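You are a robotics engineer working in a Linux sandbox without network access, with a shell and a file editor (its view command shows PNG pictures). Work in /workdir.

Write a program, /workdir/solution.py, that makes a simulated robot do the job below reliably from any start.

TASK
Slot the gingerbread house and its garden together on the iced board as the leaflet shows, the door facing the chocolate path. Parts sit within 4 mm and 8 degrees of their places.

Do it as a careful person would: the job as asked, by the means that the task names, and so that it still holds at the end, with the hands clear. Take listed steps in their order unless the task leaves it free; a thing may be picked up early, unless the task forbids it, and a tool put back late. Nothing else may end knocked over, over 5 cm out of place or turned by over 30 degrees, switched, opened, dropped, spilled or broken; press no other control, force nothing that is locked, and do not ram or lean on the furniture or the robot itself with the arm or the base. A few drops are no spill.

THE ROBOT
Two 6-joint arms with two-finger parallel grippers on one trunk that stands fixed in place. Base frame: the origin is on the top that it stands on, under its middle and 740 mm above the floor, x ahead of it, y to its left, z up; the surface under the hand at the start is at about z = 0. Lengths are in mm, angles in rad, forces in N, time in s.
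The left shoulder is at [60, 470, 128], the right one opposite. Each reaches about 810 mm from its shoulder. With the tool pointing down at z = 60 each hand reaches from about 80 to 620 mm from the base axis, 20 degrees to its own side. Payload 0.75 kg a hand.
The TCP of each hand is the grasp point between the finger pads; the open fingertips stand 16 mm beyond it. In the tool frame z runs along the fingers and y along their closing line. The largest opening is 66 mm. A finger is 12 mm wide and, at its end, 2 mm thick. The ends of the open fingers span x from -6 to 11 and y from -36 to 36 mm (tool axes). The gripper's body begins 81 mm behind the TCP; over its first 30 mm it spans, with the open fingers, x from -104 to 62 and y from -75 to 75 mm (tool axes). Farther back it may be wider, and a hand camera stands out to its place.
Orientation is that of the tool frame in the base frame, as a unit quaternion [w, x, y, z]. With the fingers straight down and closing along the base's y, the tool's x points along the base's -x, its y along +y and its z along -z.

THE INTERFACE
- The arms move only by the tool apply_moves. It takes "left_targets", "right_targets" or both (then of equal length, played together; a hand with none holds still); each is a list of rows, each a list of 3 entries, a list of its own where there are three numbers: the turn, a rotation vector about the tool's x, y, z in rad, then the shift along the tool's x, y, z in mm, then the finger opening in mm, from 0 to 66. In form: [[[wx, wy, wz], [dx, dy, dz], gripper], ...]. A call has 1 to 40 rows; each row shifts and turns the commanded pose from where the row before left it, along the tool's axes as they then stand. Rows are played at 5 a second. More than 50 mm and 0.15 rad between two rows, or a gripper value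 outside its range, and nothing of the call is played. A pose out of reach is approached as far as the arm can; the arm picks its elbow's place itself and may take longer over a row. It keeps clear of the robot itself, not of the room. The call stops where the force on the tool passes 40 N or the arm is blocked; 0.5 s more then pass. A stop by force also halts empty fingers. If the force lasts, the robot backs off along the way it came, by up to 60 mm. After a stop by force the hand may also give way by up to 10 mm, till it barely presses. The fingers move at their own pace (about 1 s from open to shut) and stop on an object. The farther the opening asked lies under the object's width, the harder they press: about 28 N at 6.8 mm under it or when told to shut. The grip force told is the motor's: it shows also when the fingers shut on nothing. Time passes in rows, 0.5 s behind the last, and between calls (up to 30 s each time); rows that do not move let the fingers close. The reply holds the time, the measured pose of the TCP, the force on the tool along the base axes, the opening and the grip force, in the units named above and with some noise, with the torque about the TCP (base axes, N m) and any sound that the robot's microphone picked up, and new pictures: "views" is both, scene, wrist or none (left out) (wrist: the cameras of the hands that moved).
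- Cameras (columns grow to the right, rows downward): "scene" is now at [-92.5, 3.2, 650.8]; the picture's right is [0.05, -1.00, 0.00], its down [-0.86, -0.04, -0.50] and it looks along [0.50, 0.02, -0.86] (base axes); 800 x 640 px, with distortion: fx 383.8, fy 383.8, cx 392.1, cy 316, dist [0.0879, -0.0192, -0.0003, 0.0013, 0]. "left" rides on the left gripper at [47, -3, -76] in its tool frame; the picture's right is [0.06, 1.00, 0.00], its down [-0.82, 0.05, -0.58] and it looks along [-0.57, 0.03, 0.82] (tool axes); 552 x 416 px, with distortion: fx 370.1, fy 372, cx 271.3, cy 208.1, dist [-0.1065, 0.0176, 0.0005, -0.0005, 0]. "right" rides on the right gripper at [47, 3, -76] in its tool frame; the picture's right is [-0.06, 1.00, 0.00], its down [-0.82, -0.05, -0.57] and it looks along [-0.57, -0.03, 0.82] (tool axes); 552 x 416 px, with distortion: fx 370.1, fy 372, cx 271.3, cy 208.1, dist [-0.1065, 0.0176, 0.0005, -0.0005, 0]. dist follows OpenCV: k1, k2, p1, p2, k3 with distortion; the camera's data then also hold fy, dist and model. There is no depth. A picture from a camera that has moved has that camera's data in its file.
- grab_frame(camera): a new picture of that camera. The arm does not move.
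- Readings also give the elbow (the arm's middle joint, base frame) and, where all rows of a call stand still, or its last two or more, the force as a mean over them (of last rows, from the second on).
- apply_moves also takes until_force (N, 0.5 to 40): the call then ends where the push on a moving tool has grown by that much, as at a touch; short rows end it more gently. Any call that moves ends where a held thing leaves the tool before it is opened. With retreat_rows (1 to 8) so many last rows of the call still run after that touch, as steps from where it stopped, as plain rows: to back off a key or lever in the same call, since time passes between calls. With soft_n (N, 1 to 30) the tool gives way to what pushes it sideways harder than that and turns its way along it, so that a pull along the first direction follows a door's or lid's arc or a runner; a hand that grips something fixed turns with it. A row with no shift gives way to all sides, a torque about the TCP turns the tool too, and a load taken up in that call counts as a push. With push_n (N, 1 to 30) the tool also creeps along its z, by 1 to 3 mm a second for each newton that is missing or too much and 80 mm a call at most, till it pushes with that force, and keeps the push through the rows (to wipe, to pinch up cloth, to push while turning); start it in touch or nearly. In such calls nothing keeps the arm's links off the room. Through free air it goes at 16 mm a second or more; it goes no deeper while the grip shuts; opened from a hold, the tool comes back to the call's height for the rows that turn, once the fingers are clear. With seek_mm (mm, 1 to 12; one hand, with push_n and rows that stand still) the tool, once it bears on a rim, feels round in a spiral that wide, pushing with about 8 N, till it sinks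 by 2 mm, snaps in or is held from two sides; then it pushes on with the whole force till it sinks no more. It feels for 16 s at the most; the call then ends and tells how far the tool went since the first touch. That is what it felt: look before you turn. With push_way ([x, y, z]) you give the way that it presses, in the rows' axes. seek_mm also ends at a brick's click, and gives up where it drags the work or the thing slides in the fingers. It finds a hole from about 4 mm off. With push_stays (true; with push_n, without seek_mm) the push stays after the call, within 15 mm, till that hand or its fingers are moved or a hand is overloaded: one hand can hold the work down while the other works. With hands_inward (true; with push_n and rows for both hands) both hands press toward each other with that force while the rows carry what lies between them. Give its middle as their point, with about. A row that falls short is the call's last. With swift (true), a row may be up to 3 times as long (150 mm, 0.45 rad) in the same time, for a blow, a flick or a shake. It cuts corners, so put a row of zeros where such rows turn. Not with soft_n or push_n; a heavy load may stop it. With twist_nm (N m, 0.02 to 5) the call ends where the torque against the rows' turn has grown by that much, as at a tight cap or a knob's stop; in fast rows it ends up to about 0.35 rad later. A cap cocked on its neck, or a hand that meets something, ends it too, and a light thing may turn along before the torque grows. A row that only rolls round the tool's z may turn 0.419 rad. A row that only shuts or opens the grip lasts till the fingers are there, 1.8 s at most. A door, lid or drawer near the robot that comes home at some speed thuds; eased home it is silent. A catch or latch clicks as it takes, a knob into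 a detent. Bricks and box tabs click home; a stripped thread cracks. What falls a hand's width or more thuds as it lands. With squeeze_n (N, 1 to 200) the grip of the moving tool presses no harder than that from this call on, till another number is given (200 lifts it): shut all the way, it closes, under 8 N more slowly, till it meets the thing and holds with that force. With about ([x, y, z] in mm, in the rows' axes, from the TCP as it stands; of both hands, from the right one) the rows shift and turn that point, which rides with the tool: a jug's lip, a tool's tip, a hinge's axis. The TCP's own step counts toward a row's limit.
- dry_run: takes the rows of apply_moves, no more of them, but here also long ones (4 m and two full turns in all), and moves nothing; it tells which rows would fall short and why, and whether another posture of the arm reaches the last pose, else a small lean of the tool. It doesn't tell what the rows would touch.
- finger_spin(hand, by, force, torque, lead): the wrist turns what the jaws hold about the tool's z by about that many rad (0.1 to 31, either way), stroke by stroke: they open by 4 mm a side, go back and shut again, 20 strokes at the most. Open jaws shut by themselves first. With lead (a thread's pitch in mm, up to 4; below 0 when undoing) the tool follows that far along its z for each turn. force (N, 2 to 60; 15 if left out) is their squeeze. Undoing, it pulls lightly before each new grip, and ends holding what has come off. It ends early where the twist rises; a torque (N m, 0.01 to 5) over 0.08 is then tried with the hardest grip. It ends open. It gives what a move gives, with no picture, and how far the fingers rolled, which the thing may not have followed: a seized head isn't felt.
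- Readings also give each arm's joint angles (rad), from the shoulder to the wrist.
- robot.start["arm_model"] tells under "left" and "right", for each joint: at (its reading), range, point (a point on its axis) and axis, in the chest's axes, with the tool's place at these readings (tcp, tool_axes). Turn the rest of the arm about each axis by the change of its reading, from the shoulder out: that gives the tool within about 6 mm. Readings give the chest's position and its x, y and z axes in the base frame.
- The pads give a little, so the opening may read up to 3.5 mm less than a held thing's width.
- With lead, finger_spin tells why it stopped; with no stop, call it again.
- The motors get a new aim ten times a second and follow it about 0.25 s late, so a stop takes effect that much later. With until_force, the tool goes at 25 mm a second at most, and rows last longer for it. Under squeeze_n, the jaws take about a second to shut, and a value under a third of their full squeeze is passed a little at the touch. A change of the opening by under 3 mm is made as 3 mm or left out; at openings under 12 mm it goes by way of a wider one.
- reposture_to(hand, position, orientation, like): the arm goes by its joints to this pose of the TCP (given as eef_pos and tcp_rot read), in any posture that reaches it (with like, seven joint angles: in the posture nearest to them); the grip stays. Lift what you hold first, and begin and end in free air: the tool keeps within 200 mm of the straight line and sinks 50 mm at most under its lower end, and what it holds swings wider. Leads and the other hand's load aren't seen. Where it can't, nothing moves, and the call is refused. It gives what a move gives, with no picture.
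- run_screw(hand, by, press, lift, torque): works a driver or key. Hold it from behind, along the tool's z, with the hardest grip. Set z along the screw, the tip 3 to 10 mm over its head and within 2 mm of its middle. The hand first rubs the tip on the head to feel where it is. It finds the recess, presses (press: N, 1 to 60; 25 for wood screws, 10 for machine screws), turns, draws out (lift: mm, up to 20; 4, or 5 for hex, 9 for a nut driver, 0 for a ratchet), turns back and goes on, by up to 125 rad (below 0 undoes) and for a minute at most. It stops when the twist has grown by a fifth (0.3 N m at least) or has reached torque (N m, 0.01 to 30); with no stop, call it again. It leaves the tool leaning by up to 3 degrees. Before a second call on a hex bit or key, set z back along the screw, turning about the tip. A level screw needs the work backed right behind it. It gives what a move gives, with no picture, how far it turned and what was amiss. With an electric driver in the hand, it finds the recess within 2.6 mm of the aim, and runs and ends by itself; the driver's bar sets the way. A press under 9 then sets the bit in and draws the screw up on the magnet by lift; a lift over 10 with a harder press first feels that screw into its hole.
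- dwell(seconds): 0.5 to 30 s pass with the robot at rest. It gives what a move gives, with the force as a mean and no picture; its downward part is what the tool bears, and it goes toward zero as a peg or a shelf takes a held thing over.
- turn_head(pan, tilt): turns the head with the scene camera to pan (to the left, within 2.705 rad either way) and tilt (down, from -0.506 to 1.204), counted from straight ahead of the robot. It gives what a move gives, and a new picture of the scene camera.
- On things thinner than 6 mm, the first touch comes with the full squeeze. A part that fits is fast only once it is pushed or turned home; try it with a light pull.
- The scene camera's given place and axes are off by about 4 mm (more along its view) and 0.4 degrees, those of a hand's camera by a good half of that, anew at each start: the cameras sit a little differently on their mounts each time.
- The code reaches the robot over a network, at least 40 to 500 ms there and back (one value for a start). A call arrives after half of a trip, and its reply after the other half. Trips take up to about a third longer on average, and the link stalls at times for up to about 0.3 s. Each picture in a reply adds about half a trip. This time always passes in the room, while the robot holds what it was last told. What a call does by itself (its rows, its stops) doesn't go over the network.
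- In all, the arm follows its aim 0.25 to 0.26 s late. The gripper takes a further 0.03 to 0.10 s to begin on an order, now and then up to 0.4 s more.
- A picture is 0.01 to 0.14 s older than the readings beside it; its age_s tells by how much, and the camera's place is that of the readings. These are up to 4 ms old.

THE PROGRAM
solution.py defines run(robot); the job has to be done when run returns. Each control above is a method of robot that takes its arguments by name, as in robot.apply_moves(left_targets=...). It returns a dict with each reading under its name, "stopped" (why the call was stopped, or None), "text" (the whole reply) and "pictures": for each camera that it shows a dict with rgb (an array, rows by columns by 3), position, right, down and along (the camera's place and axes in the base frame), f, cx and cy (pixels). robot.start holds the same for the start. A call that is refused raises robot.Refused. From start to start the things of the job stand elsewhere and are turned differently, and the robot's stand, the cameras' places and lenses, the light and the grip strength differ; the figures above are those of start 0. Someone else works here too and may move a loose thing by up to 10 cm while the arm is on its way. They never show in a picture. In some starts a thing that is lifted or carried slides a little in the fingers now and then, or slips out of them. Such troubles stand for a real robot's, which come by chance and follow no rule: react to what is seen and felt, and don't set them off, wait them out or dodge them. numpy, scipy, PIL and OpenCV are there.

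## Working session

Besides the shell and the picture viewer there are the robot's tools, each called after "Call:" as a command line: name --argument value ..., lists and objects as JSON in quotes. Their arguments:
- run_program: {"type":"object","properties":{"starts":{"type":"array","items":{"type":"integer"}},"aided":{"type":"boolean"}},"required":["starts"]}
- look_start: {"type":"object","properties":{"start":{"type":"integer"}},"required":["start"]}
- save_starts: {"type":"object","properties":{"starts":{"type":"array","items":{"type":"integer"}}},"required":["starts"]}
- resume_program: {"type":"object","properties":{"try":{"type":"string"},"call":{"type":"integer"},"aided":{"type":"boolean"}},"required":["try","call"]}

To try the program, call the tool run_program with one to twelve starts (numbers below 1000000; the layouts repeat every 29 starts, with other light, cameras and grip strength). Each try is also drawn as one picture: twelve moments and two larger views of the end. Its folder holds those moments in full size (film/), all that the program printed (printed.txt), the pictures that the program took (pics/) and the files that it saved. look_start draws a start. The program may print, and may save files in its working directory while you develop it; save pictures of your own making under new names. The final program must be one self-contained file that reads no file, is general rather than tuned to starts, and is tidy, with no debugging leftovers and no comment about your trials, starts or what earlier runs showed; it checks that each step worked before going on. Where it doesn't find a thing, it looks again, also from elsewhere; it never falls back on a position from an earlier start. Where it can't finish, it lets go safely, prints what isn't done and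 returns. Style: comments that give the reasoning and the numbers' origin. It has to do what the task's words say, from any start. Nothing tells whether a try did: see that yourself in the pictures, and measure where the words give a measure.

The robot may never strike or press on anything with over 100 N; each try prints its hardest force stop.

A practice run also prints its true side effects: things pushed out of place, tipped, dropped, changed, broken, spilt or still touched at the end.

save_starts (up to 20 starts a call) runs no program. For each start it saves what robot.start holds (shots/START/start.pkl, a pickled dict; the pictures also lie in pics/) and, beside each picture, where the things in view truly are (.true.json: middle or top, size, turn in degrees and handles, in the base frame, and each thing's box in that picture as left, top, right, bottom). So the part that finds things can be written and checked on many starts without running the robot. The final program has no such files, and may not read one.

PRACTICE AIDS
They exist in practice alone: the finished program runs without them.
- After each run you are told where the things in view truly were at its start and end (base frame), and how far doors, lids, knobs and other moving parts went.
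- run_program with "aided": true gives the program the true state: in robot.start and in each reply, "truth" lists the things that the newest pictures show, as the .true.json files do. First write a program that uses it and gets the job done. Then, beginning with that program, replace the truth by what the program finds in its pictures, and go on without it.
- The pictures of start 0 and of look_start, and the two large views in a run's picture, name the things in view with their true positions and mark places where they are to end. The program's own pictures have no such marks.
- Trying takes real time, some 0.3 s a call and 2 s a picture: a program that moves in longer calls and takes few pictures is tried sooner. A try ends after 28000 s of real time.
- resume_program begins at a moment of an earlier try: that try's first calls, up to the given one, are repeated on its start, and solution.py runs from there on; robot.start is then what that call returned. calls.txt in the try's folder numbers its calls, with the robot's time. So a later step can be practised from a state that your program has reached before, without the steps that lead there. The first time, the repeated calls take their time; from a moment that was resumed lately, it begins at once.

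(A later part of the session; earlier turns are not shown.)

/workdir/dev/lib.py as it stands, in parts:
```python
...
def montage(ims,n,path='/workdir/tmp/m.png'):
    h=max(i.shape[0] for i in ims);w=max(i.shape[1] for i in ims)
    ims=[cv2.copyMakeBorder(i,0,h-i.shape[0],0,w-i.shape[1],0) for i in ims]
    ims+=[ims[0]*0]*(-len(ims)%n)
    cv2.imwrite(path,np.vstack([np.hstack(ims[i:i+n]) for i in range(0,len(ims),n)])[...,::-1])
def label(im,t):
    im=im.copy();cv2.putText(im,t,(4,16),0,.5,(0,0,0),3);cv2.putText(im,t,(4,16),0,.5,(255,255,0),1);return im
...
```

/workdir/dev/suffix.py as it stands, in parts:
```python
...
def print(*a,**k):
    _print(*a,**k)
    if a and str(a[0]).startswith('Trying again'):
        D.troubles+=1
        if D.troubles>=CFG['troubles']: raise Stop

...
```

```bash
cd /workdir && cat > tmp/v.py <<'E'
from lib import *
run=sys.argv[1];n=int(sys.argv[2])
ims=[label(cv2.resize(cv2.imread(f'runs/{run}/pics/{k}.png')[...,::-1],(552,416)),k) for k in sys.argv[3:]]
montage(ims,n)
E
./py tmp/v.py 098_start203 3 1176_scene 1179_left 1220_left 1222_right 1232_scene 1233_left; cat src/25_hand.py; sed -n 1,140p src/60_plan.py
```

```text
# --------------------------------------------------------------------------- the robot's body
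# Rows of z, x from, x to, y from, y to in the tool's axes, from the task's figures and from
# pictures that each hand took of the other. A finger's y counts from its inner face.

FINGER = [(16, 0, 10.5, 0, 2), (0, -6, 14, 0, 8.7), (-48, -30, 30, 0, 28), (-81, -30, 30, 0, 28)]
PALM = [[(-76, -30, 30, -75, 75), (-105, -30, 30, -75, 75)],        # the fingers' rail
        [(-77, 44, 62, -22, 22), (-100, 30, 66, -22, 22)],          # the camera
        [(-95, -100, -30, -22, 22), (-142, -118, -30, -22, 22)],    # the block opposite
        [(-105, -42, 30, -35, 35), (-165, -42, 30, -35, 35)]]       # the motor
PINCH = np.array([5.0, 0, 9])       # the fingers' faces meet at a slight angle, so they hold near their tips
FINGER_TIP = np.array([(0, 0, 16), (10.5, 0, 16)])
LINK_RADIUS = 48.0


def loft(rows):
    """The solid for such rows, and balls (x, y, z, radius) on its skin: fine at the fingertips, coarser behind."""
    z, x0, x1, y0, y1 = np.array(rows, float)[::-1].T
    front, side = (np.column_stack([np.r_[b, a[::-1]], np.r_[z, z[::-1]]]) for a, b in ((x0, x1), (y0, y1)))
    solid = Solid((x0.min(), y0.min(), z[0]), (x1.max(), y1.max(), z[-1]), [front], [side])
    balls, height = [], z[-1]
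    while True:
        spacing = min(3.5 + 0.12 * (16 - height), 16)
        a, b, c, d = (np.interp(height, z, v) for v in (x0, x1, y0, y1))
        layer = grid(np.linspace(a, b, round((b - a) / spacing + 0.4) + 1),
                     np.linspace(c, d, round((d - c) / spacing + 0.4) + 1), [height], [0.4 * (spacing - 3.5)])
        rim = np.isin(layer[:, 0], (a, b)) | np.isin(layer[:, 1], (c, d))
        balls.append(layer[rim | (height == z[-1])])
        if height == z[0]:
            return solid, np.vstack(balls)
        height = max(height - spacing, z[0])


FINGER_SOLID, FINGER_BALLS = loft(FINGER)
PALM_SOLIDS, PALM_BALLS = zip(*map(loft, PALM))
# The palm is known less well than the fingers, so its balls are 4 mm fatter.
HAND_BALLS = np.vstack([FINGER_BALLS, FINGER_BALLS * (1, -1, 1, 1), np.vstack(PALM_BALLS) + (0, 0, 0, 4)])
HAND_SLIDE = np.outer(np.repeat([0.5, -0.5, 0], [len(FINGER_BALLS)] * 2 + [sum(map(len, PALM_BALLS))]), Y)
LINK_SOLIDS = [Solid((-40, -45, -30), (100, 45, 340)), Solid((-42, -45, -35), (42, 45, 335)),
               Solid((-42, -45, -35), (42, 45, 50))]
LINK_BALLS = [np.linspace(UPPER_ARM / 2, UPPER_ARM, 4), np.linspace(0 * Z, FOREARM * Z, 8)[1:], np.array([35 * Z])]


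def hand_solids(tool, opening):
    fingers = [(FINGER_SOLID, tool @ np.diag([1., sense, 1, 1]) @ shift(opening / 2 * Y)) for sense in (1, -1)]
    return fingers + [(solid, tool) for solid in PALM_SOLIDS]


def hand_at(T, opening):
    """The middles of the hand's balls for each of these tool poses and openings."""
    return (HAND_BALLS[:, :3] + np.multiply.outer(opening, HAND_SLIDE)) @ np.swapaxes(T[:, :3, :3], 1, 2) + T[:, None, :3, 3]


def arm_solids(side, q, opening):
    *frames, tool = links(side, q)
    return list(zip(LINK_SOLIDS, frames)) + hand_solids(tool, opening)


# --------------------------------------------------------------------------- keeping clear

FAR = 40.0      # gaps wider than this are all alike


def post(x, y, radius, height):
    return Solid((x - radius, -height, y - radius), (x + radius, 0, y + radius), [circle(x, y, radius)]), FLAT


# The table, the trunk, and the room's wall, which stands about 130 mm to the left of the left shoulder.
FURNITURE = [(Solid((-900, -900, -300), (900, 900, 0)), np.eye(4)), post(-30, 0, 60, 700),
             (Solid((-900, 585, 0), (900, 900, 900)), np.eye(4))]
SHOULDER_ZONES = [post(x, y, 115, 450) for x, y, _ in SHOULDER.values()]       # the robot refuses a hand in there


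def gaps(points, radii, solids):
    """For each set of balls, the narrowest gap to any of the solids."""
    result = np.full(len(points), FAR)
    low, high = points.min(1) - np.max(radii), points.max(1) + np.max(radii)
    for solid, T in solids:
        centre, half = T[:3, :3] @ solid.middle + T[:3, 3], np.abs(T[:3, :3]) @ solid.half
        near = norm(np.maximum(np.maximum(low - centre, centre - high) - half, 0)) < np.maximum(result, 1e-9)
        if near.any():
            local = (points[near] - T[:3, 3]) @ T[:3, :3]
            result[near] = np.minimum(result[near], (solid.distance(local) - radii).min(1))
    return result


def clearance(side, q, opening, solids, cargo=None):
    """For each set of joint angles, how near the arm comes to anything; cargo are points in the tool's axes."""
    *frames, tool = links(side, q)
    limbs = np.concatenate([apply(frame, balls) for frame, balls in zip(frames, LINK_BALLS)], 1)
    result = gaps(limbs, LINK_RADIUS, solids + FURNITURE)
    hand = hand_at(tool, opening)
    solids, split = solids + FURNITURE + SHOULDER_ZONES, 2 * len(FINGER_BALLS)
    groups = [(hand[:, :split], HAND_BALLS[:split, 3]), (hand[:, split:], HAND_BALLS[split:, 3])]
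    for points, radii in groups + ([] if cargo is None else [(apply(tool, cargo), 1.0)]):
        result = np.minimum(result, gaps(points, radii, solids))
    return result


def plan_path(side, start, goal, gap_at, margin, random):
    """A path of straight lines in joint space that keeps margin; near its ends only what they keep themselves.
    It is the shortest way through a cloud of poses, whose lines are checked only when they are wanted."""
    ends = np.array([start, goal])
    end_gaps = gap_at(ends)

    def clear(q):
        away = norm((q[:, None] - ends) * LEVER)
        return gap_at(q) >= np.minimum(margin, (end_gaps - 1 + margin / 100 * away).min(1))

    def line_clear(a, b):
        distance, turn = extent(side, a, b)
        q = np.linspace(a, b, int((distance + 130 * turn) / 12) + 3)[1:-1]
        return clear(q[len(q) // 8::4]).all() and clear(q).all()

    if line_clear(start, goal):
        return [start, goal]
    nodes, checked = ends, {(0, 1): False}
    tools, between = forward(side, ends)[:, None], forward(side, np.linspace(start, goal, 6)[1:-1])[:, None]
    steps = np.outer([30, 70, 130, 200], Z)
    fresh = np.concatenate([shift(steps) @ tools, tools @ shift(-steps), shift(steps) @ between]).reshape(-1, 4, 4)
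    fresh = solve_joints(side, fresh)
    for spread in (0.25, 0.45, 0.7):
        fresh = np.vstack([fresh, start + random.random((30, 1)) * (goal - start) + random.normal(0, spread, (30, 6))])
        fresh = np.clip(fresh, JOINT_LOW + 0.2, JOINT_HIGH - 0.05)
        nodes, fresh = np.vstack([nodes, fresh[clear(fresh)]]), fresh[:0]
        lengths = norm((nodes[:, None] - nodes) * LEVER) + 40
        for _ in range(60):
            for (i, j), good in checked.items():
                if not good:
                    lengths[i, j] = lengths[j, i] = 0
            came_from = dijkstra(lengths, indices=1, return_predecessors=True)[1]
            if came_from[0] < 0:
                break
            chain = [0]
            while chain[-1] != 1:
                chain.append(came_from[chain[-1]])
            for line in map(tuple, np.sort(np.column_stack([chain[:-1], chain[1:]]))):
                if line not in checked:
                    checked[line] = line_clear(*nodes[list(line)])
                if not checked[line]:
                    break
            else:
                return list(nodes[chain])
    return None


def viewpoints(arm, target, solids, distances, lowest):
    """Joint angles from which the arm's camera faces target, from all round and at least lowest degrees up.
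    The target lies 22 degrees off the tool's axis, in the part of the picture that the fingers leave free."""
    azimuth, elevation, distance = grid(np.arange(0, 360, 24), np.arange(lowest, 80, 16), distances).T
    rays = -(rot(Z, azimuth * DEG) @ rot(Y, -elevation * DEG))[:, :, 0]
    eyes = pose(axes_from(rays, Z), target - rays * distance[:, None])
    q = solve_joints(arm.side, eyes[:, None] @ spin(Z, np.arange(0, 360, 45)) @ spin(Y, 22) @ shift(-arm.camera[:3, 3]))
    effort = np.where(joint_room(q) > 0.05, norm((q - arm.q) * LEVER), np.inf)
    chosen = []
    for _ in range(3):      # the handiest roll that is clear
        rows = np.flatnonzero(np.isfinite(effort).any(1))
        best = effort[rows].argmin(1)
        good = clearance(arm.side, q[rows, best], 66, solids) >= min(arm.margin + 6, FAR)
        chosen += list(q[rows, best][good])
        effort[rows, best], effort[rows[good]] = np.inf, np.inf
    return np.reshape(chosen, (-1, 6))


# --------------------------------------------------------------------------- choosing grips
# A grip is the tool's pose in the part's axes, the width pinched, how far back
# along the tool the open fingers are clear of the part, and a cost.

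GRIP = np.dtype([("T", float, (4, 4)), ("width", float), ("back", float), ("cost", float)])
SPARE = 7.0         # the fingers need to open at least so much beyond the part
TILTS = np.r_[np.arange(0, 360, 15), -22.5, -11, -6, 6, 11, 22.5] - 90


def way_out(kind, grips):
    """Sets how far each grip has to back off, and tells which fit the part, both shut and on that way.
    A finger that comes down in a notch of a wall or a gable tapers, so it may nudge that aside a little."""
    radii, solids = np.where(HAND_SLIDE.any(1), 0, HAND_BALLS[:, 3] + 4), kind.shape.solids
    least = np.where((grips["width"] > 8) * kind.can_lie * (kind.heft > 0.8), -1, 1.5)
    free = gaps(hand_at(grips["T"], grips["width"]), radii, solids) > -1
    going, points = free.copy(), hand_at(grips["T"], grips["width"] + SPARE)
    for back in range(0, 121, 6):
        if going.any():
            gap = gaps(points[going] - back * grips["T"][going, None, :3, 2], radii, solids)
            grips["back"][going], free[going] = back, gap > least[going]
            going[going] = free[going] & (gap < 11)
    return free & ~going


@functools.cache
def all_grips(kind):
    """All round each pinch, most finely from above, and either way round."""
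    grips = []
    for point, line, width, cost in kind.pinches:
        frames = pose(axes_from(line, Z if abs(line[2]) < 0.5 else X), point) @ spin(X, 90)
        frames = (frames @ spin(Y, TILTS))[:, None] @ spin(Z, [0, 180])
        for T in frames.reshape(-1, 4, 4) @ shift(-PINCH):
            grips.append((T, width, 0, cost))
            # For a part that lies on the table, the fingertips may pass its middle by under 3 mm only.
```

View /workdir/tmp/m.png

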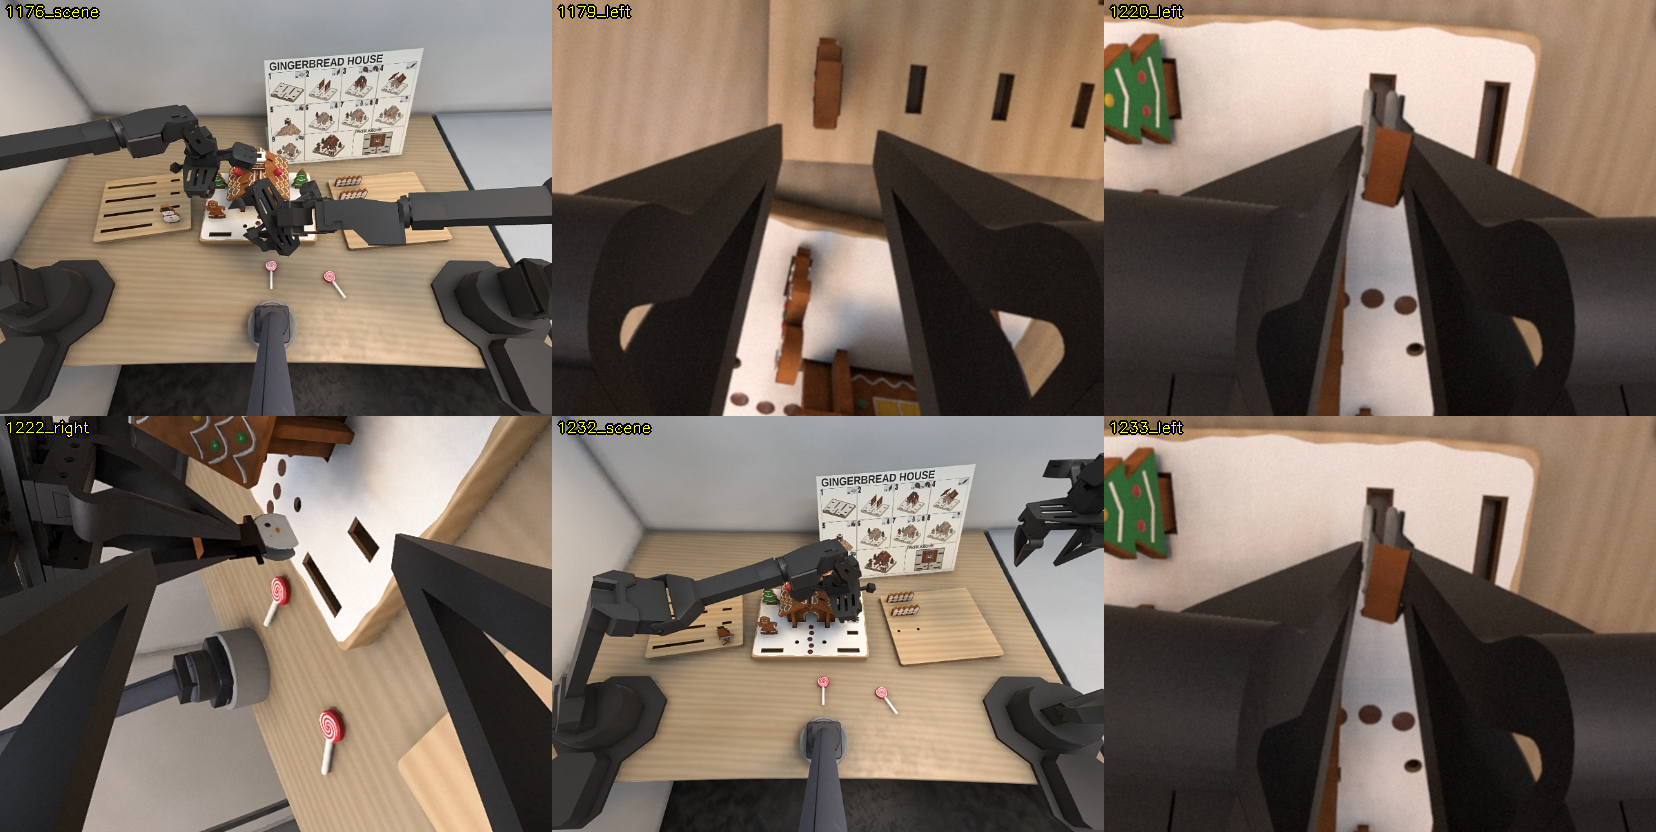

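```bash
cd /workdir && grep -h "GRASP" runs/09[1-7]*/printed.txt | grep "w8.0" | sed 's/.* in //' | awk '{split($5,a,"/"); print $3, a[1], a[2]}' > tmp/g.txt; python3 - <<'E'
import numpy as np
g=np.loadtxt('/workdir/tmp/g.txt');print(len(g))
print(np.unique(g[:,2],return_counts=True))
for lo in np.arange(9.1,10,0.1):
    m=(abs(g[:,0]-lo)<.05)
    if m.any(): print('%.1f'%lo,m.sum(),sorted(g[m,2].astype(int).tolist()))
E
ls runs/098_start210/pics | grep png | sed 's/.png//' | sort -n | awk -F_ '$1>300 && $1<1000' | tr '\n' ' '; sed -n 140,348p src/60_plan.py
```

```text
268
(array([ 7.,  8.,  9., 10., 11., 12., 13., 14., 15., 16., 17., 18.]), array([ 3, 14, 20, 44, 25, 44, 30, 36, 19, 27,  5,  1]))
9.2 57 [9, 10, 10, 10, 10, 10, 10, 12, 12, 13, 13, 13, 13, 13, 14, 14, 14, 14, 14, 14, 14, 14, 15, 15, 15, 15, 15, 15, 15, 15, 15, 16, 16, 16, 16, 16, 16, 16, 16, 16, 16, 16, 16, 16, 16, 16, 16, 16, 16, 16, 16, 16, 17, 17, 17, 17, 18]
9.3 21 [9, 9, 9, 10, 10, 10, 11, 11, 11, 11, 11, 11, 12, 13, 13, 14, 14, 14, 14, 16, 16]
9.4 43 [8, 8, 9, 10, 10, 10, 10, 10, 10, 11, 11, 11, 11, 11, 12, 12, 12, 12, 12, 12, 12, 12, 12, 12, 12, 13, 13, 13, 13, 14, 14, 14, 15, 15, 15, 15, 15, 15, 15, 16, 16, 16, 17]
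9.5 44 [9, 9, 9, 9, 10, 10, 10, 10, 10, 10, 11, 11, 11, 12, 12, 12, 12, 12, 12, 12, 13, 13, 13, 13, 13, 13, 13, 14, 14, 14, 14, 14, 14, 14, 14, 14, 14, 14, 14, 14, 14, 14, 15, 15]
9.6 40 [8, 8, 8, 9, 9, 9, 9, 9, 9, 10, 10, 10, 10, 10, 10, 10, 10, 10, 10, 10, 10, 10, 10, 11, 11, 11, 11, 11, 12, 12, 12, 13, 13, 13, 14, 14, 14, 14, 14, 15]
9.7 26 [10, 10, 10, 11, 11, 11, 12, 12, 12, 12, 12, 12, 12, 12, 12, 12, 12, 13, 13, 13, 13, 13, 13, 13, 14, 16]
9.8 37 [7, 7, 7, 8, 8, 8, 8, 8, 8, 8, 8, 8, 9, 9, 9, 9, 9, 10, 10, 10, 10, 10, 10, 11, 11, 11, 12, 12, 12, 12, 12, 12, 12, 12, 12, 13, 13]
323_left 328_right 331_right 349_left 351_right 362_left 363_right 365_scene 367_left 396_left 398_right 400_right 415_left 417_right 430_left 431_right 432_scene 434_left 481_left 483_right 485_right 505_left 507_right 519_left 520_right 521_scene 523_left 560_left 562_right 564_right 581_left 583_right 597_left 598_right 599_scene 604_right 643_scene 644_scene 649_right 651_right 653_right 658_right 685_right 690_left 692_left 708_right 710_left 715_right 717_left 731_right 732_left 733_scene 736_scene 737_scene 738_scene 739_scene 740_scene 741_scene 742_scene 743_scene 744_scene 745_scene 746_scene 747_scene 748_scene 749_scene 750_scene 751_scene 752_scene 753_scene 754_scene 755_scene 760_left 790_left 795_right 798_right 813_left 815_right 820_left 823_right 825_right 838_left 841_right 853_left 854_right 855_scene 857_left 896_left 898_right 900_right 912_left 914_right 927_left 928_right 929_scene 931_left 967_left 969_right 971_right 980_left 982_right 994_left 995_right 996_scene 999_scene             # For a part that lies on the table, the fingertips may pass its middle by under 3 mm only.
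            down = unit(np.cross(line, Z if abs(line[2]) < 0.9 else X))
            down *= np.sign(down @ T[:3, 2])
            if kind.can_lie and width != 8 and down @ T[:3, 2] > 0.5:
                beyond = ((apply(T, FINGER_TIP) - point) @ down).max()
                grips.append((shift((2.7 - beyond) * down) @ T, width, 0, cost + 0.5))
    grips = np.array(grips, GRIP)
    grips = grips[way_out(kind, grips)]
    grips["cost"] += grips["back"] / 100
    return grips


def twisting(kind, P, tool):
    """How hard a part's weight twists the pinch; 1 is a wall that is held 20 mm beside its middle."""
    lever = apply(P, kind.shape.middle()) - apply(tool, PINCH)
    return np.abs((np.cross(lever, Z) * tool[..., :3, 1]).sum(-1)) * kind.heft / 20


def reach_cost(side, kind, P, grips, slack=0.0):
    """The joint angles for holding a part at P by the grips, and a cost: for joints near their limits, for an
    outstretched arm, which makes small steps poorly, and for twisting. Out of reach it is infinite."""
    tool = P @ grips["T"]
    q = solve_joints(side, tool)
    room, stretch = joint_room(q) + slack, 2 * np.maximum(1.1 - q[..., 2], 0)
    return q, np.where(room > 0, 0.12 / (np.abs(room) + 0.05) + stretch + twisting(kind, P, tool), np.inf)


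def dock_cost(side, kind, P, lift, grips, solids, slack=0.0):
    """The cost of each grip for taking up or setting down a part at P: the open hand
    must be able to come and go along its own axis, and the shut one along lift."""
    q, cost = reach_cost(side, kind, P, grips, slack)
    tool, gap = shift(3 * kind.lies(P) * Z) @ P @ grips["T"], np.full(len(grips), FAR)     # fingertips may touch the ground
    for back, up in ((0, 0), (1, 0), (0, 1), (0.5, 0), (0, 0.5)):
        good = np.flatnonzero(np.isfinite(cost))
        if not len(good):
            break
        there = solve_joints(side, shift(up * lift) @ tool[good] @ shift(np.outer(-back * grips["back"][good], Z)))
        width = grips["width"][good]
        gap[good] = np.minimum(gap[good], clearance(side, there, width + (0 if up else SPARE), solids))
        fine = (joint_room(there) > -slack) & (np.abs(there - q[good]).max(1) < 0.9) & (gap[good] > 1 - 15 * slack)
        cost[good[~fine]] = np.inf
    return cost + 6 / (np.clip(gap, 0, 20) + 1)


# --------------------------------------------------------------------------- choosing routes
# Biscuit does not bear the squeeze of two hands at once. So where no single grip takes a part
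# to its place, it stops over in a free slot of the board or on the table and is taken anew.

HOVER = 18.0        # how far over its first touch a part is held to be looked at
STOPOVER = 3.0      # what that costs: as much as a very tight grip
Route = collections.namedtuple("Route", "cost side grip target")        # the whole cost, and the first leg
NO_ROUTE = Route(np.inf, None, None, None)


def lift_of(part):
    """The straight move that frees a part from where it rests."""
    return 28 * Z if part.place is None else (part.place.depth + HOVER) * part.T[:3, 2]


def place_costs(side, kind, goal, place, grips, solids, slack=0.0):
    """For each way round that the part can sit, the cost of each grip there."""
    return np.array([dock_cost(side, kind, goal @ turn, (place.depth + HOVER) * place.up(goal), grips, solids, slack)
                     for turn in kind.turns])


def flat_stops(room, part, firsts, lasts):
    """A few places on open table, or for a roof panel also on the board, that
    are in reach of the first grips, of the last ones, or of both."""
    kind, middle, board = part.kind, part.shape.middle(), room.board.solids()
    solids = solids_of(room.things(part, room.board)) + FURNITURE[1:] + SHOULDER_ZONES
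    spots = grid(np.arange(100, 560, 25), np.arange(-360, 361, 30), [0])
    if part.name == "roof panel":
        spots[(np.abs(apply(inverse(room.board.T), spots)[:, :2]) < (125, 95)).all(1), 2] = BOARD_TOP
    spots = spots[gaps(spots[:, None] + 20 * Z, 0, solids) > 25]
    frames = (shift(spots)[:, None] @ spin(Z, np.arange(0, 360, 30))).reshape(-1, 4, 4)
    # A fence that can only be held by its tips and its foot is stood on end, which bares its faces.
    on_end = part.name == "fence" and not any((grips["width"] == 8).any() for grips in firsts.values())
    rests = (np.array(kind.stable + [spin(Y, 90)] * on_end)[:, None] @ kind.turns @ shift(-middle)).reshape(-1, 4, 4)
    rests[:, 2, 3] -= apply(rests, part.shape.skin)[..., 2].min(1)

    def hope(rest, poses, side, grips):
        grips = grips[gaps(hand_at(rest @ grips["T"], grips["width"]), HAND_BALLS[:, 3], FURNITURE[:1]) > -1]
        grips = grips[np.argsort(grips["cost"])[:8]]
        return (reach_cost(side, kind, poses[:, None], grips)[1] + grips["cost"]).min(1, initial=99)

    poses, hopes = [], []
    for rest in rests:
        points = apply(frames @ rest, part.shape.skin[::1 + len(part.shape.skin) // 40])
        free = np.minimum(gaps(points, 0, solids), gaps(points, 0, board) + frames[:, 2, 3] * FAR)
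        poses.append(frames[free > 10] @ rest)
        hopes.append([np.min([hope(rest, poses[-1], *option) for option in end.items()], 0) + 30 / free[free > 10]
                      for end in (firsts, lasts)])
    poses, (first, last), chosen = np.concatenate(poses), np.hstack(hopes), set()
    for cost, count in ((first + last, 6), (first, 3), (last, 3)):
        order = np.argsort(cost)[:min(300, (cost < 99).sum())]
        chosen.update(order[unlike(poses[order], part.shape, 45, count)])
    return [Place(part.name, inverse(room.board.T) @ poses[k], 4, middle, flat=True) for k in chosen]


def find_route(room, part, place, aside=False):
    """The cheapest Route to the place; with aside, the cheapest that first lays the part on the table.
    A grip that has the part already is judged more leniently, so that a little play does not overturn the plan."""
    kind, solids, holder = part.kind, solids_of(room.things(part)), part.holder()
    grips = all_grips(kind)

    def docking(target, more=()):
        goal = target.goal(room.board)
        return np.array([place_costs(side, kind, goal, target, grips, solids + solids_of(more)).min(0) for side in SHOULDER])

    def first_leg(target, dock, onward):
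        if holder:
            cost = place_costs(holder.side, kind, target.goal(room.board), target, holder.held_by(), solids, 0.06).min()
            return Route(cost + onward, holder.side, holder.grip, target)
        arm, index = np.unravel_index((leaving + dock).argmin(), dock.shape)
        return Route((leaving + dock).min() + onward, list(SHOULDER)[arm], grips[index], target)

    def feasible(costs):
        options = {side: grips.copy() for side in SHOULDER}
        for side, cost in zip(SHOULDER, costs):
            options[side]["cost"] = cost
        return {side: option[np.isfinite(option["cost"])] for side, option in options.items()}

    arriving = docking(place, room.forerunners(place) if aside else ())
    if holder:
        firsts = {holder.side: holder.held_by()}
    else:
        leaving = np.array([dock_cost(side, kind, part.T, lift_of(part), grips, solids) for side in SHOULDER]) + grips["cost"]
        firsts = feasible(leaving)
    routes, stops, docks = [NO_ROUTE] + [first_leg(place, arriving, 0)] * (not aside), [], []
    # Stopovers are sought only while the best route costs more than any through them would.
    for flat, enough in ((False, 99 if holder else 6), (True, 99 if holder else 7 + 3 * (part.name not in LOOSE))):
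        if min(route.cost for route in routes) < enough or not any(map(len, firsts.values())):
            break
        stops += flat_stops(room, part, firsts, feasible(arriving + grips["cost"])) if flat else room.free_slots(part)
        docks += [docking(stop) for stop in stops[len(docks):]]
        if stops:
            # A biscuit that stands on its edge may topple, so that costs twice.
            fees = np.array([STOPOVER * (1 + (stop.flat and part.name not in LOOSE)) for stop in stops])
            legs = (np.array(docks)[:, None] + docks + grips["cost"]).min((2, 3))
            onward = fees + (docks + arriving + grips["cost"]).min((1, 2))
            for _ in range(2):
                onward = np.minimum(onward, fees + (legs + onward).min(1))
            routes += [first_leg(stop, dock, min(cost, 50) if aside else cost)
                       for stop, dock, cost in zip(stops, docks, onward) if stop.flat or not aside]
    return min(routes, key=lambda route: route.cost)


# --------------------------------------------------------------------------- making room
# A part that lies hemmed in is freed by a level stroke of the shut fingertips.

Stroke = collections.namedtuple("Stroke", "merit side tool move")       # tool is the pose in which it begins
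NO_STROKE = Stroke(-np.inf, None, None, None)


def best_stroke(room, tips, move, *pushed):
    """The roomiest way of making this move from one of these places of the fingertips, the best of which come first.
    The fingers taper, so they find their way into a gap that is a millimetre too tight."""
    index, roll, azimuth, lean = grid(range(len(tips)), np.arange(0, 360, 90), np.arange(0, 360, 45), [0, 12, 24]).T
    along = pose(axes_from(Z, move), tips[index.astype(int)])
    tools = along @ spin(Z, azimuth) @ spin(Y, 180 - lean) @ spin(Z, azimuth + roll) @ shift(-FINGER_TIP.mean(0))
    course = shift(np.linspace(0, move, int(norm(move) / 25) + 2))[:, None] @ tools
    course = np.concatenate([course[:1] @ shift(-60 * Z), course, course[-1:] @ shift(-60 * Z)])
    strokes = [NO_STROKE]
    for side in SHOULDER:
        q = solve_joints(side, course)
        good = np.flatnonzero((joint_room(q) > 0.08).all(0) & (np.ptp(q, axis=0) < 1.2).all(1))
        if len(good):
            gap = np.min([clearance(side, q[step, good], 0, solids_of(room.things(*pushed * (step > 1))))
                          for step in range(len(q))], 0)
            merit = np.where(gap > -1, 4 * np.minimum(gap, 4) - lean[good] / 6 - index[good], -np.inf)
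            strokes.append(Stroke(merit.max(), side, tools[good[merit.argmax()]], move))
    return max(strokes, key=lambda stroke: stroke.merit)


def find_shove(room, part):
    """The Stroke that pushes the tray 20 to 35 mm away from a part beside it. That is done
    only once along each of its sides, so it stays within the 50 mm that the task allows."""
    tray, box = room.tray, room.tray.shape.solids[0][0]
    beside = (apply(inverse(tray.T), part.middle()) - box.middle)[:2]
    axis = np.argmax(np.abs(beside) - box.half[:2])
    way, along = -np.sign(beside[axis]) * tray.T[:3, axis], tray.T[:3, 1 - axis]
    if not -10 < abs(beside[axis]) - box.half[axis] < 40 or any(abs(way @ done) > 0.7 for done in room.shoves):
        return NO_STROKE
    # The tips go 7 mm below the tray's top, 8 mm from its edge; the nearer its middle, the less it turns.
    edge = apply(tray.T, box.middle) - (box.half[axis] + 8) * way + 2 * Z
    return best_stroke(room, edge + np.outer(sorted(range(-75, 76, 15), key=abs), along), 40 * way, tray, *room.riders(tray))


def find_sweep(room, part):
    """The Stroke that sweeps a lying part into the open, with the tips 4 mm over its ground. What trails
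    30 mm behind its middle needs room as well, and every 12 mm of the way cost as much as one of room."""
    skin, spot = apply(part.T, part.shape.skin), apply(part.T, part.kind.spot)
    spot[2] = room.relief(part)(spot) + 4
    walls = solids_of(thing for thing in room.things(part) if apply(thing.T, thing.shape.skin)[:, 2].max() > spot[2])
    ways, lengths = rot(Z, np.arange(0, 360, 3) * DEG) @ X, np.arange(0, 221, 10)
    free = gaps((spot + ways[:, None] * lengths[:, None]).reshape(-1, 1, 3), 0, walls + FURNITURE[1:] + SHOULDER_ZONES)
    free = free.reshape(len(ways), -1)
    passable = np.logical_and.accumulate(free > np.minimum(free[0, 0] - 1.5 + lengths / 4, 14), 1)
    merit = np.where(passable & (lengths >= 30), free + np.roll(free, 3, 1) - lengths / 12, -np.inf)
    strokes = [NO_STROKE]
    for row in np.arange(0, 120, 10) + merit.max(1).reshape(-1, 10).argmax(1):      # the best of every 30 degrees
        if np.isfinite(merit[row].max()):
            way, aside = ways[row], np.cross(Z, ways[row])
            behind = 14 - ((skin - spot) @ way)[np.abs((skin - spot) @ aside) < 14].min()
            tips = spot - behind * way + np.outer([0, -3, 3], aside)
            stroke = best_stroke(room, tips, (behind - 15 + lengths[merit[row].argmax()]) * way, part)
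            strokes.append(stroke._replace(merit=stroke.merit + merit[row].max()))
    return max(strokes, key=lambda stroke: stroke.merit)
```

```bash
cd /workdir && ./py tmp/v.py 098_start210 3 599_scene 604_right 643_scene 649_right 651_right 653_right 658_right 685_right 736_scene; awk '$1>540 && $1<700' runs/098_start210/calls.txt | awk '{printf "%s:%s:%s ", $1,$2,substr($4,1,2)}' | cut -c1-6000; cat src/40_room.py
```

```text
541:903.9:ap 542:905.5:dw 543:906.4:ap 544:907.2:ap 545:908.0:ap 546:908.9:ap 547:909.7:ap 548:910.5:ap 549:911.4:ap 550:912.2:ap 551:913.1:ap 552:913.9:ap 553:914.8:ap 554:916.4:tu 555:918.7:ap 556:921.1:ap 557:922.8:dw 558:928.6:ap 559:929.5:ap 560:930.5:re 561:931.3:ap 562:932.1:ap 563:933.0:ap 564:933.8:ap 565:934.6:ap 566:935.5:ap 567:936.3:ap 568:937.1:ap 569:938.0:ap 570:938.8:ap 571:939.6:ap 572:942.0:ap 573:943.7:dw 574:944.8:ap 575:945.6:ap 576:946.5:ap 577:947.3:ap 578:948.1:ap 579:949.0:ap 580:949.8:ap 581:950.7:ap 582:957.3:ap 583:961.1:ap 584:961.9:re 585:963.5:ap 586:964.4:ap 587:965.6:ap 588:967.3:dw 589:968.1:ap 590:969.0:ap 591:969.8:ap 592:970.7:ap 593:971.5:ap 594:972.3:ap 595:973.2:ap 596:978.2:ap 597:979.3:tu 598:980.9:tu 599:984.8:ap 600:985.6:ap 601:987.0:ap 602:988.7:dw 603:989.5:ap 604:995.0:ap 605:995.9:ap 606:1000.2:ap 607:1001.0:ap 608:1004.5:ap 609:1007.6:ap 610:1009.2:dw 611:1013.1:ap 612:1013.9:ap 613:1015.0:re 614:1015.8:ap 615:1016.6:ap 616:1017.5:ap 617:1018.3:ap 618:1019.2:ap 619:1020.1:ap 620:1020.9:ap 621:1021.8:ap 622:1022.6:ap 623:1023.4:ap 624:1024.5:ap 625:1025.3:ap 626:1026.1:ap 627:1028.2:ap 628:1029.8:dw 629:1030.7:ap 630:1032.1:ap 631:1032.9:ap 632:1033.7:ap 633:1034.5:ap 634:1035.4:ap 635:1036.2:ap 636:1037.1:ap 637:1042.4:ap 638:1043.2:ap 639:1050.0:ap 640:1050.8:ap 641:1052.1:ap 642:1053.7:dw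 643:1054.6:ap 644:1056.3:ap 645:1057.2:ap 646:1058.8:re 647:1059.8:ap 648:1060.7:ap 649:1061.5:ap 650:1062.3:ap 651:1063.2:ap 652:1064.0:ap 653:1064.8:ap 654:1065.7:ap 655:1066.5:ap 656:1067.3:ap 657:1068.2:ap 658:1069.0:ap 659:1069.8:ap 660:1070.7:ap 661:1071.5:ap 662:1073.8:ap 663:1074.6:ap 664:1075.9:ap 665:1076.7:ap 666:1077.5:ap 667:1078.4:ap 668:1079.2:ap 669:1082.9:ap 670:1083.8:ap 671:1085.1:ap 672:1086.1:ap 673:1087.7:dw 674:1088.6:ap 675:1089.4:ap 676:1090.2:ap 677:1091.1:ap 678:1091.9:ap 679:1092.8:ap 680:1093.6:ap 681:1094.5:ap 682:1095.3:ap 683:1096.2:ap 684:1097.1:ap 685:1098.8:tu 686:1106.9:ap 687:1112.4:ap 688:1113.6:tu 689:1115.2:tu 690:1117.3:tu 691:1119.0:tu 692:1121.1:tu 693:1122.8:tu 694:1124.9:tu 695:1126.6:tu 696:1128.2:tu 697:1129.8:tu 698:1131.4:tu 699:1133.5:tu 
# --------------------------------------------------------------------------- the room

FOUND = 0.42        # support from which a thing counts as seen; plain wood gives 0.1 to 0.3
# A biscuit that has fallen may lie flat, or stand or lean on any of its edges.
PLATE_RESTS = [FLAT] + [spin(X, lean) @ spin(Y, edge) for lean in (0, 22, 45, 68) for edge in range(0, 360, 45 if lean > 60 else 90)]


class Kind:
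    """What is known of one sort of part: its shape, how it can rest, and where it can be pinched.
    A pinch is a point, the line along which the fingers close, the width there and a cost."""

    def __init__(self, shape, faces=(), pinches=(), rests=PLATE_RESTS, stable=(np.eye(4), FLAT), twin_sides=True, red_spot=None):
        self.shape, self.rests, self.stable = shape, rests, list(stable)        # it is set down in the stable ones only
        self.can_lie, self.foot = np.ptp(shape.skin[:, 1]) < 10, np.ptp(shape.skin[shape.skin[:, 2] < 10, 0])
        self.heft = np.prod(np.sort(np.ptp(shape.skin, axis=0))[1:]) / 12000       # about 1 for a wall
        self.spot, self.colour = (shape.middle(), BROWN) if red_spot is None else (np.array(red_spot), RED)
        self.found = FOUND if red_spot is None else 0.35        # a lollipop has few clear edges
        self.turns = spin(Z, [0, 180] if twin_sides else [0])
        self.pinches = [((x, 0, z), Y, 8.0, 0.0) for x, z in faces] + list(pinches)

    def lies(self, T):
        return self.can_lie and abs(T[2, 2]) < 0.7


def both_sides(*points):
    return [(sense * x, z) for x, z in points for sense in (-1, 1)]


def across(x, z, width, slant=0):
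    """A pinch on the rim, for a part that lies flat. It holds less surely than one on the faces."""
    return (x, 0, z), rot(Y, slant * DEG) @ X, width, 1.5


GABLE_GRIPS = dict(faces=[(0, 98), (0, 85)] + both_sides((22, 84), (42, 66), (52, 50), (28, 12)),
                   pinches=[across(x, z, 15.4) for x, z in both_sides((57.3, 20))]
                   + [across(x, z, 16, np.sign(x) * SLOPE) for x, z in both_sides(*under_apex(PEG, np.array([6, 9])))])
KINDS = {
    "wall": Kind(wall_shape(), [(0, 74), (0, 60), (0, 16)] + both_sides((20, 72), (45, 30)),
                 [across(x, z, 16.8) for x, z in both_sides((53.6, 60))]),
    "door gable": Kind(gable_shape(True), **GABLE_GRIPS),
    "window gable": Kind(gable_shape(False), **GABLE_GRIPS),
    "roof panel": Kind(roof_shape(), rests=[np.eye(4), spin(Y, 155), spin(Y, -158)], stable=[np.eye(4)], twin_sides=False,
                       pinches=[((50, 0, z), rot(Z, angle * DEG) @ X, 20, cost)
                                for angle in range(0, 180, 30) for z, cost in ((17, 0), (20, 0.5))]
                       + [((x, y, 4), Z, 8, 3) for x, y in ((16, 0), (76, 0), (46, -55), (46, 55))]),
    "chimney": Kind(chimney_shape(), rests=[np.eye(4), FLAT, spin(Y, 90), spin(X, 180)],
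                    stable=[np.eye(4), FLAT, spin(Y, 90)],
                    pinches=[((0, 0, z), way, width, 0) for z in (30, 22) for way, width in ((Y, 28), (X, 38))]),
    "tree": Kind(tree_shape(), [(0, 76), (0, 54), (0, 32), (0, 11)], [across(0, 10, 24), across(0, 45, 40), across(0, 67, 28.6)]),
    "man": Kind(man_shape(), [(0, 78), (0, 58), (0, 42), (0, 10)], [across(0, 46, 24.6), across(0, 79, 24.6)]),
    "snowman": Kind(snowman_shape(), [(0, 78), (0, 62), (0, 36), (0, 12)], [across(0, 34, 41.6), across(0, 62, 29.6)]),
    "lollipop": Kind(lollipop_shape(), red_spot=(0, 0, 58), stable=[FLAT],
                     rests=[spin(X, lean) @ spin(Z, roll) for lean in range(40, 125, 16) for roll in range(0, 180, 30)],
                     pinches=[((x, 0, 60), Y, 9, abs(x) / 12) for x in (0, -12, 12)]
                     + [((0, 0, 58), rot(Y, angle * DEG) @ X, 30, 0.7 + abs(angle) / 60) for angle in (-45, -22, 0, 22, 45)]
                     + [((0, 0, z), rot(Z, angle * DEG) @ X, 6.5, cost)
                        for angle in (0, 15, 45, 90, 135, 165) for z, cost in ((33, 0.7), (15, 1.5))]),
    "fence": Kind(fence_shape(), [(0, 33), (0, 12)] + both_sides((20, 30)), [across(x, 25, 50, 90) for x in (-14.4, 0, 14.4)]),
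}

# The kit comes packed: which part stands in which slot (x, y) of the rack and the tray.
RACK_SLOTS = [("wall", 0, -100), ("wall", 0, -50), ("door gable", 0, 0), ("window gable", 0, 50),
              ("snowman", 120, -100), ("man", 120, -50), ("tree", 120, 0), ("tree", 120, 50)]
TRAY_SLOTS = [("fence", 0, 0), ("fence", 0, 50)]
TRAY_HOLES = [(-27, -55), (25, -55)]
SLOT_FLOOR = 8.0
LOOSE = ["roof panel", "roof panel", "chimney", "lollipop", "lollipop"]
TABLE = (60, 620, -560, 560)        # the part of the table that the hands can work on


class Place:
    """Where a part belongs, in the board's axes. It goes in along its own z, from depth mm up; entry mm
    before the end, point (its own axes) has to find the way. Anchors are the places and spots that it sits on."""

    def __init__(self, name, T, depth=SLOT_DEPTH, point=(0, 0, 0), anchors=(), entry=None, flat=False):
        self.name, self.T, self.point, self.anchors = name, T, np.array(point, float), anchors
        self.depth, self.entry, self.flat, self.part = depth, entry or depth, flat, None

    def up(self, goal):
        return Z if self.flat else goal[:3, 2]

    def bearers(self):
        return [anchor.part for anchor, _ in self.anchors if anchor.part]

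    def ready(self):
        return len(self.bearers()) == len(self.anchors)

    def goal(self, board):
        """Its pose in the room, moved along with the anchors: they have some play in their own slots."""
        if not self.anchors or not self.ready():
            return board.T @ self.T
        spots = np.array([spot for _, spot in self.anchors], float)
        moved = np.array([apply(place.part.local @ inverse(place.T), spot) for place, spot in self.anchors])
        span, middle = spots[1] - spots[0], spots.mean(0)
        turn = np.cross(span, moved[1] - moved[0])[2] / (span @ span)
        return board.T @ pose(rot(Z, turn), (*moved.mean(0)[:2], middle[2])) @ shift(-middle) @ self.T

    def miss(self, part, board):
        """How far the part is from this place: mm at its middle or its foot, and degrees."""
        errors = inverse(board.T @ self.T) @ part.T @ part.kind.turns
        error = errors[norm(turn_of(errors)).argmin()]
        points = np.array([part.shape.middle(), self.point])
        return norm(apply(error, points) - points).max(), norm(turn_of(error)) / DEG

    def done(self, board):
        return self.part is not None and np.less(self.miss(self.part, board), (4, 8)).all()


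def leaflet_steps():
    """The leaflet's nine steps. The slots were measured on the board, which they are marked out on."""
    def in_slots(name, *spots, yaw=0):
        return [Place(name, level(x, y, BOARD_TOP - SLOT_DEPTH, yaw)) for x, y in spots]

    walls = in_slots("wall", (-45, 35), (45, 35), yaw=90)
    gables = [Place(name, level(0, y, BOARD_TOP), 80, (0, 0, 40), [(wall, (wall.T[0, 3], y, 80)) for wall in walls], 42)
              for name, y in (("door gable", -5), ("window gable", 75))]
    roofs = [Place("roof panel", level(0, 35, BOARD_TOP + APEX, yaw) @ spin(Y, SLOPE) @ shift(X), 16, (30, 0, 0),
                   [(gable, (x, gable.T[1, 3], 130)) for gable in gables]) for yaw, x in ((0, 30), (180, -30))]
    chimney = Place("chimney", level(0, 35, 142.6), 10, (0, 0, 5), [(roof, (0, y, 148)) for roof, y in zip(roofs, (-35, 105))])
    return [walls, gables, roofs, [chimney], in_slots("tree", (-116, 60), (116, 60)),
            in_slots("man", (-112, -45)) + in_slots("snowman", (112, -45)),
            in_slots("lollipop", (-36, -75), (36, -75)), in_slots("fence", (-98, -100), (98, -100))]


class Part(Thing):
    def __init__(self, name, T=np.eye(4), parent=None):
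        super().__init__(name, KINDS[name].shape, T, parent)
        self.kind, self.place, self.known = KINDS[name], None, False

    def holder(self):
        return self.parent if isinstance(self.parent, Arm) else None


class Room:
    """Where everything is thought to be."""

    def __init__(self):
        self.board, self.leaflet = Thing("board", board_shape()), Thing("leaflet", leaflet_shape())
        self.rack = Thing("rack", stand_shape(-78, 163, -130, 80))
        self.tray = Thing("tray", stand_shape(-50, 210, -156, 77))
        self.fittings, self.rough = [], set()       # those found so far, and those seen only from afar
        self.shoves = []                            # the ways in which the tray has been pushed
        self.slots = [(name, level(x, y, SLOT_FLOOR), stand) for stand, slots in
                      ((self.rack, RACK_SLOTS), (self.tray, TRAY_SLOTS)) for name, x, y in slots]
        self.parts = [Part(*slot) for slot in self.slots] + [Part(name) for name in LOOSE]
        self.steps = leaflet_steps()
        self.places = list(itertools.chain(*self.steps))
        self.slots += [(place.name, place.T, self.board) for place in self.places]
        self.slots += [("lollipop", level(x, y, SLOT_FLOOR, yaw), self.tray) for x, y in TRAY_HOLES for yaw in range(0, 180, 15)]

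    def things(self, *without):
        return [thing for thing in self.fittings + [p for p in self.parts if p.known] if thing not in without]

    def riders(self, stand):
        return [part for part in self.parts if part.parent is stand]

    def put_in_order(self):
        """Within a step the place farther from the tray goes first, so that the nearer one can serve as a stopover."""
        for step in self.steps:
            step.sort(key=lambda place: -(self.board.T @ place.T)[:2, 3].sum())
        self.places = list(itertools.chain(*self.steps))

    def forerunners(self, place):
        """The parts that will be built in before this place's turn."""
        return [Part(other.name, self.board.T @ other.T) for other in self.places[:self.places.index(place)]]

    def bears(self, place):
        return any(anchor is place and other.part for other in self.places for anchor, _ in other.anchors)

    def free_slots(self, part):
        """Where the part can stand in the garden for a while; a round hole takes it at any turn."""
        stops = []
        for place in self.places:
            slack = KINDS[place.name].foot - part.kind.foot
            if place.name == part.name == "lollipop":
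                stops += list(place.T @ spin(Z, np.arange(0, 180, 30)))
            elif not place.anchors and part.kind.can_lie and part.kind.foot > 20 and -1 < slack < 30:
                spare = max(round(slack / 2) - 3, 0)
                stops += [place.T @ shift(along * X) for along in {0, -spare, spare}]
        stops = np.reshape(stops, (-1, 4, 4))
        stops = stops[overlap(part.shape, shift(SLOT_DEPTH * Z) @ self.board.T @ stops, self.things(part, self.board)) < -3]
        return [Place(part.name, T) for T in stops]

    def in_the_way(self, part):
        """Whether a loose part lies on the board or so near that the garden would hem it in."""
        near = gaps(apply(part.T, part.shape.skin)[None], 0, self.board.solids())[0] < 30
        return bool(part.holder()) or near and part.kind.lies(part.T)

    def relief(self, without):
        """A function for the height of what lies under points: a stand, the board, a flat part or the table."""
        xs, ys = np.arange(TABLE[0] - 90, TABLE[1] + 90, 2), np.arange(TABLE[2] - 90, TABLE[3] + 90, 2)
        heights = np.zeros((len(xs), len(ys)))
        for thing in self.things(without, self.leaflet):
            points = apply(thing.T, thing.shape.skin)
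            if points[:, 2].max() < 50:
                top = np.median(points[points[:, 2] > np.median(points[:, 2]) - 0.1, 2])
                cover = np.zeros(heights.shape, np.uint8)
                cv2.fillConvexPoly(cover, cv2.convexHull(np.int32((points[:, 1::-1] - (ys[0], xs[0])) / 2)), 1)
                heights = np.maximum(heights, cv2.erode(cover, np.ones((5, 5))) * top)
        limit = np.array(heights.shape) - 1
        return lambda at: heights[tuple(np.moveaxis(np.clip((at[..., :2] - (xs[0], ys[0])) / 2, 0, limit).astype(int), -1, 0))]

    def suspects(self, view):
        """Patches of biscuit brown or sweet red that nothing known accounts for, largest first: points 15 mm over the table."""
        patches = view.discounting(self.things()).patches([BROWN, RED])
        _, _, sizes, middles = cv2.connectedComponentsWithStats(cv2.morphologyEx(patches, cv2.MORPH_CLOSE, np.ones((3, 3))))
        rays = np.column_stack([(middles - view.centre) / view.focal, np.ones(len(middles))]) @ view.T[:3, :3].T
        depths = (15 - view.T[2, 3]) / np.minimum(rays[:, 2], -1e-3)
        points, areas = view.T[:3, 3] + rays * depths[:, None], sizes[:, cv2.CC_STAT_AREA] * (depths / view.focal[0]) ** 2
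        # A sweet on a wall covers some 40 square mm, a lollipop's disc 250 to 700.
        keep = (areas > 130) & (points[:, :2] > TABLE[::2]).all(1) & (points[:, :2] < TABLE[1::2]).all(1)
        keep &= ~hidden(points - 30 * X, view.T[:3, 3], self.leaflet.solids(), 0)
        keep[0] = False
        return points[keep][np.argsort(-areas[keep])]

    def pick(self, part, arm):
        self.lose(part)
        part.ride(arm)
        part.known, arm.load = True, part

    def lose(self, part):
        if part.place:
            part.place.part = part.place = None
        part.ride(None)
        part.known = False

    def note(self, part):
        """Notes what a part that is at rest rides on, and the place that it sits in."""
        self.lose(part)
        part.known = True
        if part.kind.lies(part.T):      # pictures from above leave some mm of doubt about its height; the ground does not
            skin = apply(part.T, part.shape.skin)
            height = (skin[:, 2] - self.relief(part)(skin)).min()
            part.T = shift(-height * (abs(height) < 8) * Z) @ part.T
        for stand in (self.board, self.rack, self.tray):
            if stand.shape.solids[0][0].distance(apply(inverse(stand.T), part.middle() * (1, 1, 0))) < 1:
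                part.ride(stand)
        for place in self.places:
            if place.name == part.name and not place.part and np.less(place.miss(part, self.board), (15, 20)).all():
                part.place, place.part = place, part

    def group(self, thing):
        """A fitting with all that is slotted into it as one thing, and the other things."""
        members = [thing] + [part for part in self.riders(thing) if part.place or part.name not in LOOSE]
        return Thing(thing.name, joined(members, thing.T), thing.T), self.things(*members)

    def refit(self, views, thing):
        """Follows a small shift of a fitting, if that plainly suits the pictures better, and tells if it was seen."""
        group, others = self.group(thing)
        before = joint_support(views, group, others)
        after = locate(views, group, others, Doubt(group, group.T, (3, 3, 0.05), (0.02, 0.02, 1)))
        if after > max(FOUND, before + 0.05):
            thing.T = flattened(group.T)
        return max(before, after) > FOUND

    def seek_fitting(self, views, thing, spots, yaws):
        """Seeks a fitting at all these spots and turns, and tells if it was seen."""
        group, others = self.group(thing)
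        poses = (shift(spots)[:, None] @ spin(Z, yaws)).reshape(-1, 4, 4)
        seen = hunt([view.discounting(others) for view in views], group, others, poses, (4, 4, 1), (0.2, 0.2, 2), 8) > 0.3
        if seen:
            thing.T = flattened(group.T)
        return seen

    def find_fitting(self, view, thing):
        """Finds the board, the leaflet or a stand in an overview, and tells if its place is known.
        A stand is told by what it carries; when it is empty, it no longer matters."""
        riders = [part for part in self.riders(thing) if part.name not in LOOSE]
        stand = thing in (self.rack, self.tray)
        if thing in self.fittings and (self.refit([view], thing) or stand and not riders):
            return True
        step = 4.5 if stand else 8.5
        spots = grid(np.arange(TABLE[0], TABLE[1] + 60, step), np.arange(*TABLE[2:], step), [0])
        if stand:
            spots = spots[view.discounting(self.group(thing)[1]).near_patch(spots + 30 * Z, BROWN, 20)]
        if self.seek_fitting([view], thing, spots, np.arange(0, 360, 5) if thing is self.board else np.arange(-135, -44, 3.5)):
            self.fittings += [thing] * (thing not in self.fittings)
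            self.rough.add(thing)
            for part in riders:
                part.known = True
        return thing in self.fittings

    def find_part(self, views, part, near, radius):
        """Seeks a part within radius of near, in any way that it can have come to rest, and tells its score."""
        views, ground, kind = [view.discounting(self.things(part)) for view in views], self.relief(part), part.kind

        def plausible(points):
            near_colour = [view.near_patch(points, kind.colour, 10 if kind.can_lie else 22) for view in views]
            return np.all(near_colour, 0) | (part.name == "chimney")        # from above, that shows only its white cap

        spots = grid(*2 * [np.arange(-radius, radius, 4)], [0]) + (*near[:2], 0)
        spots = spots[np.any([plausible(spots + height * Z) for height in (5, 20, 35, 50, 65)], 0)]
        poses = [np.array([part.T] + [stand.T @ T for name, T, stand in self.slots if name == part.name])]
        for turned in (spin(Z, np.arange(0, 360, 9))[:, None] @ np.array(kind.rests) @ shift(-kind.spot)).reshape(-1, 4, 4):
            feet = spots[:, None] + apply(turned, part.shape.skin[::1 + len(part.shape.skin) // 30])
            settled = spots + Z * (ground(feet) - feet[..., 2]).max(1)[:, None]
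            poses.append(shift(settled) @ turned)
        poses = np.concatenate(poses)
        return hunt(views, part, self.things(part), poses[plausible(apply(poses, kind.spot))], 2.5, 6, 11)
```

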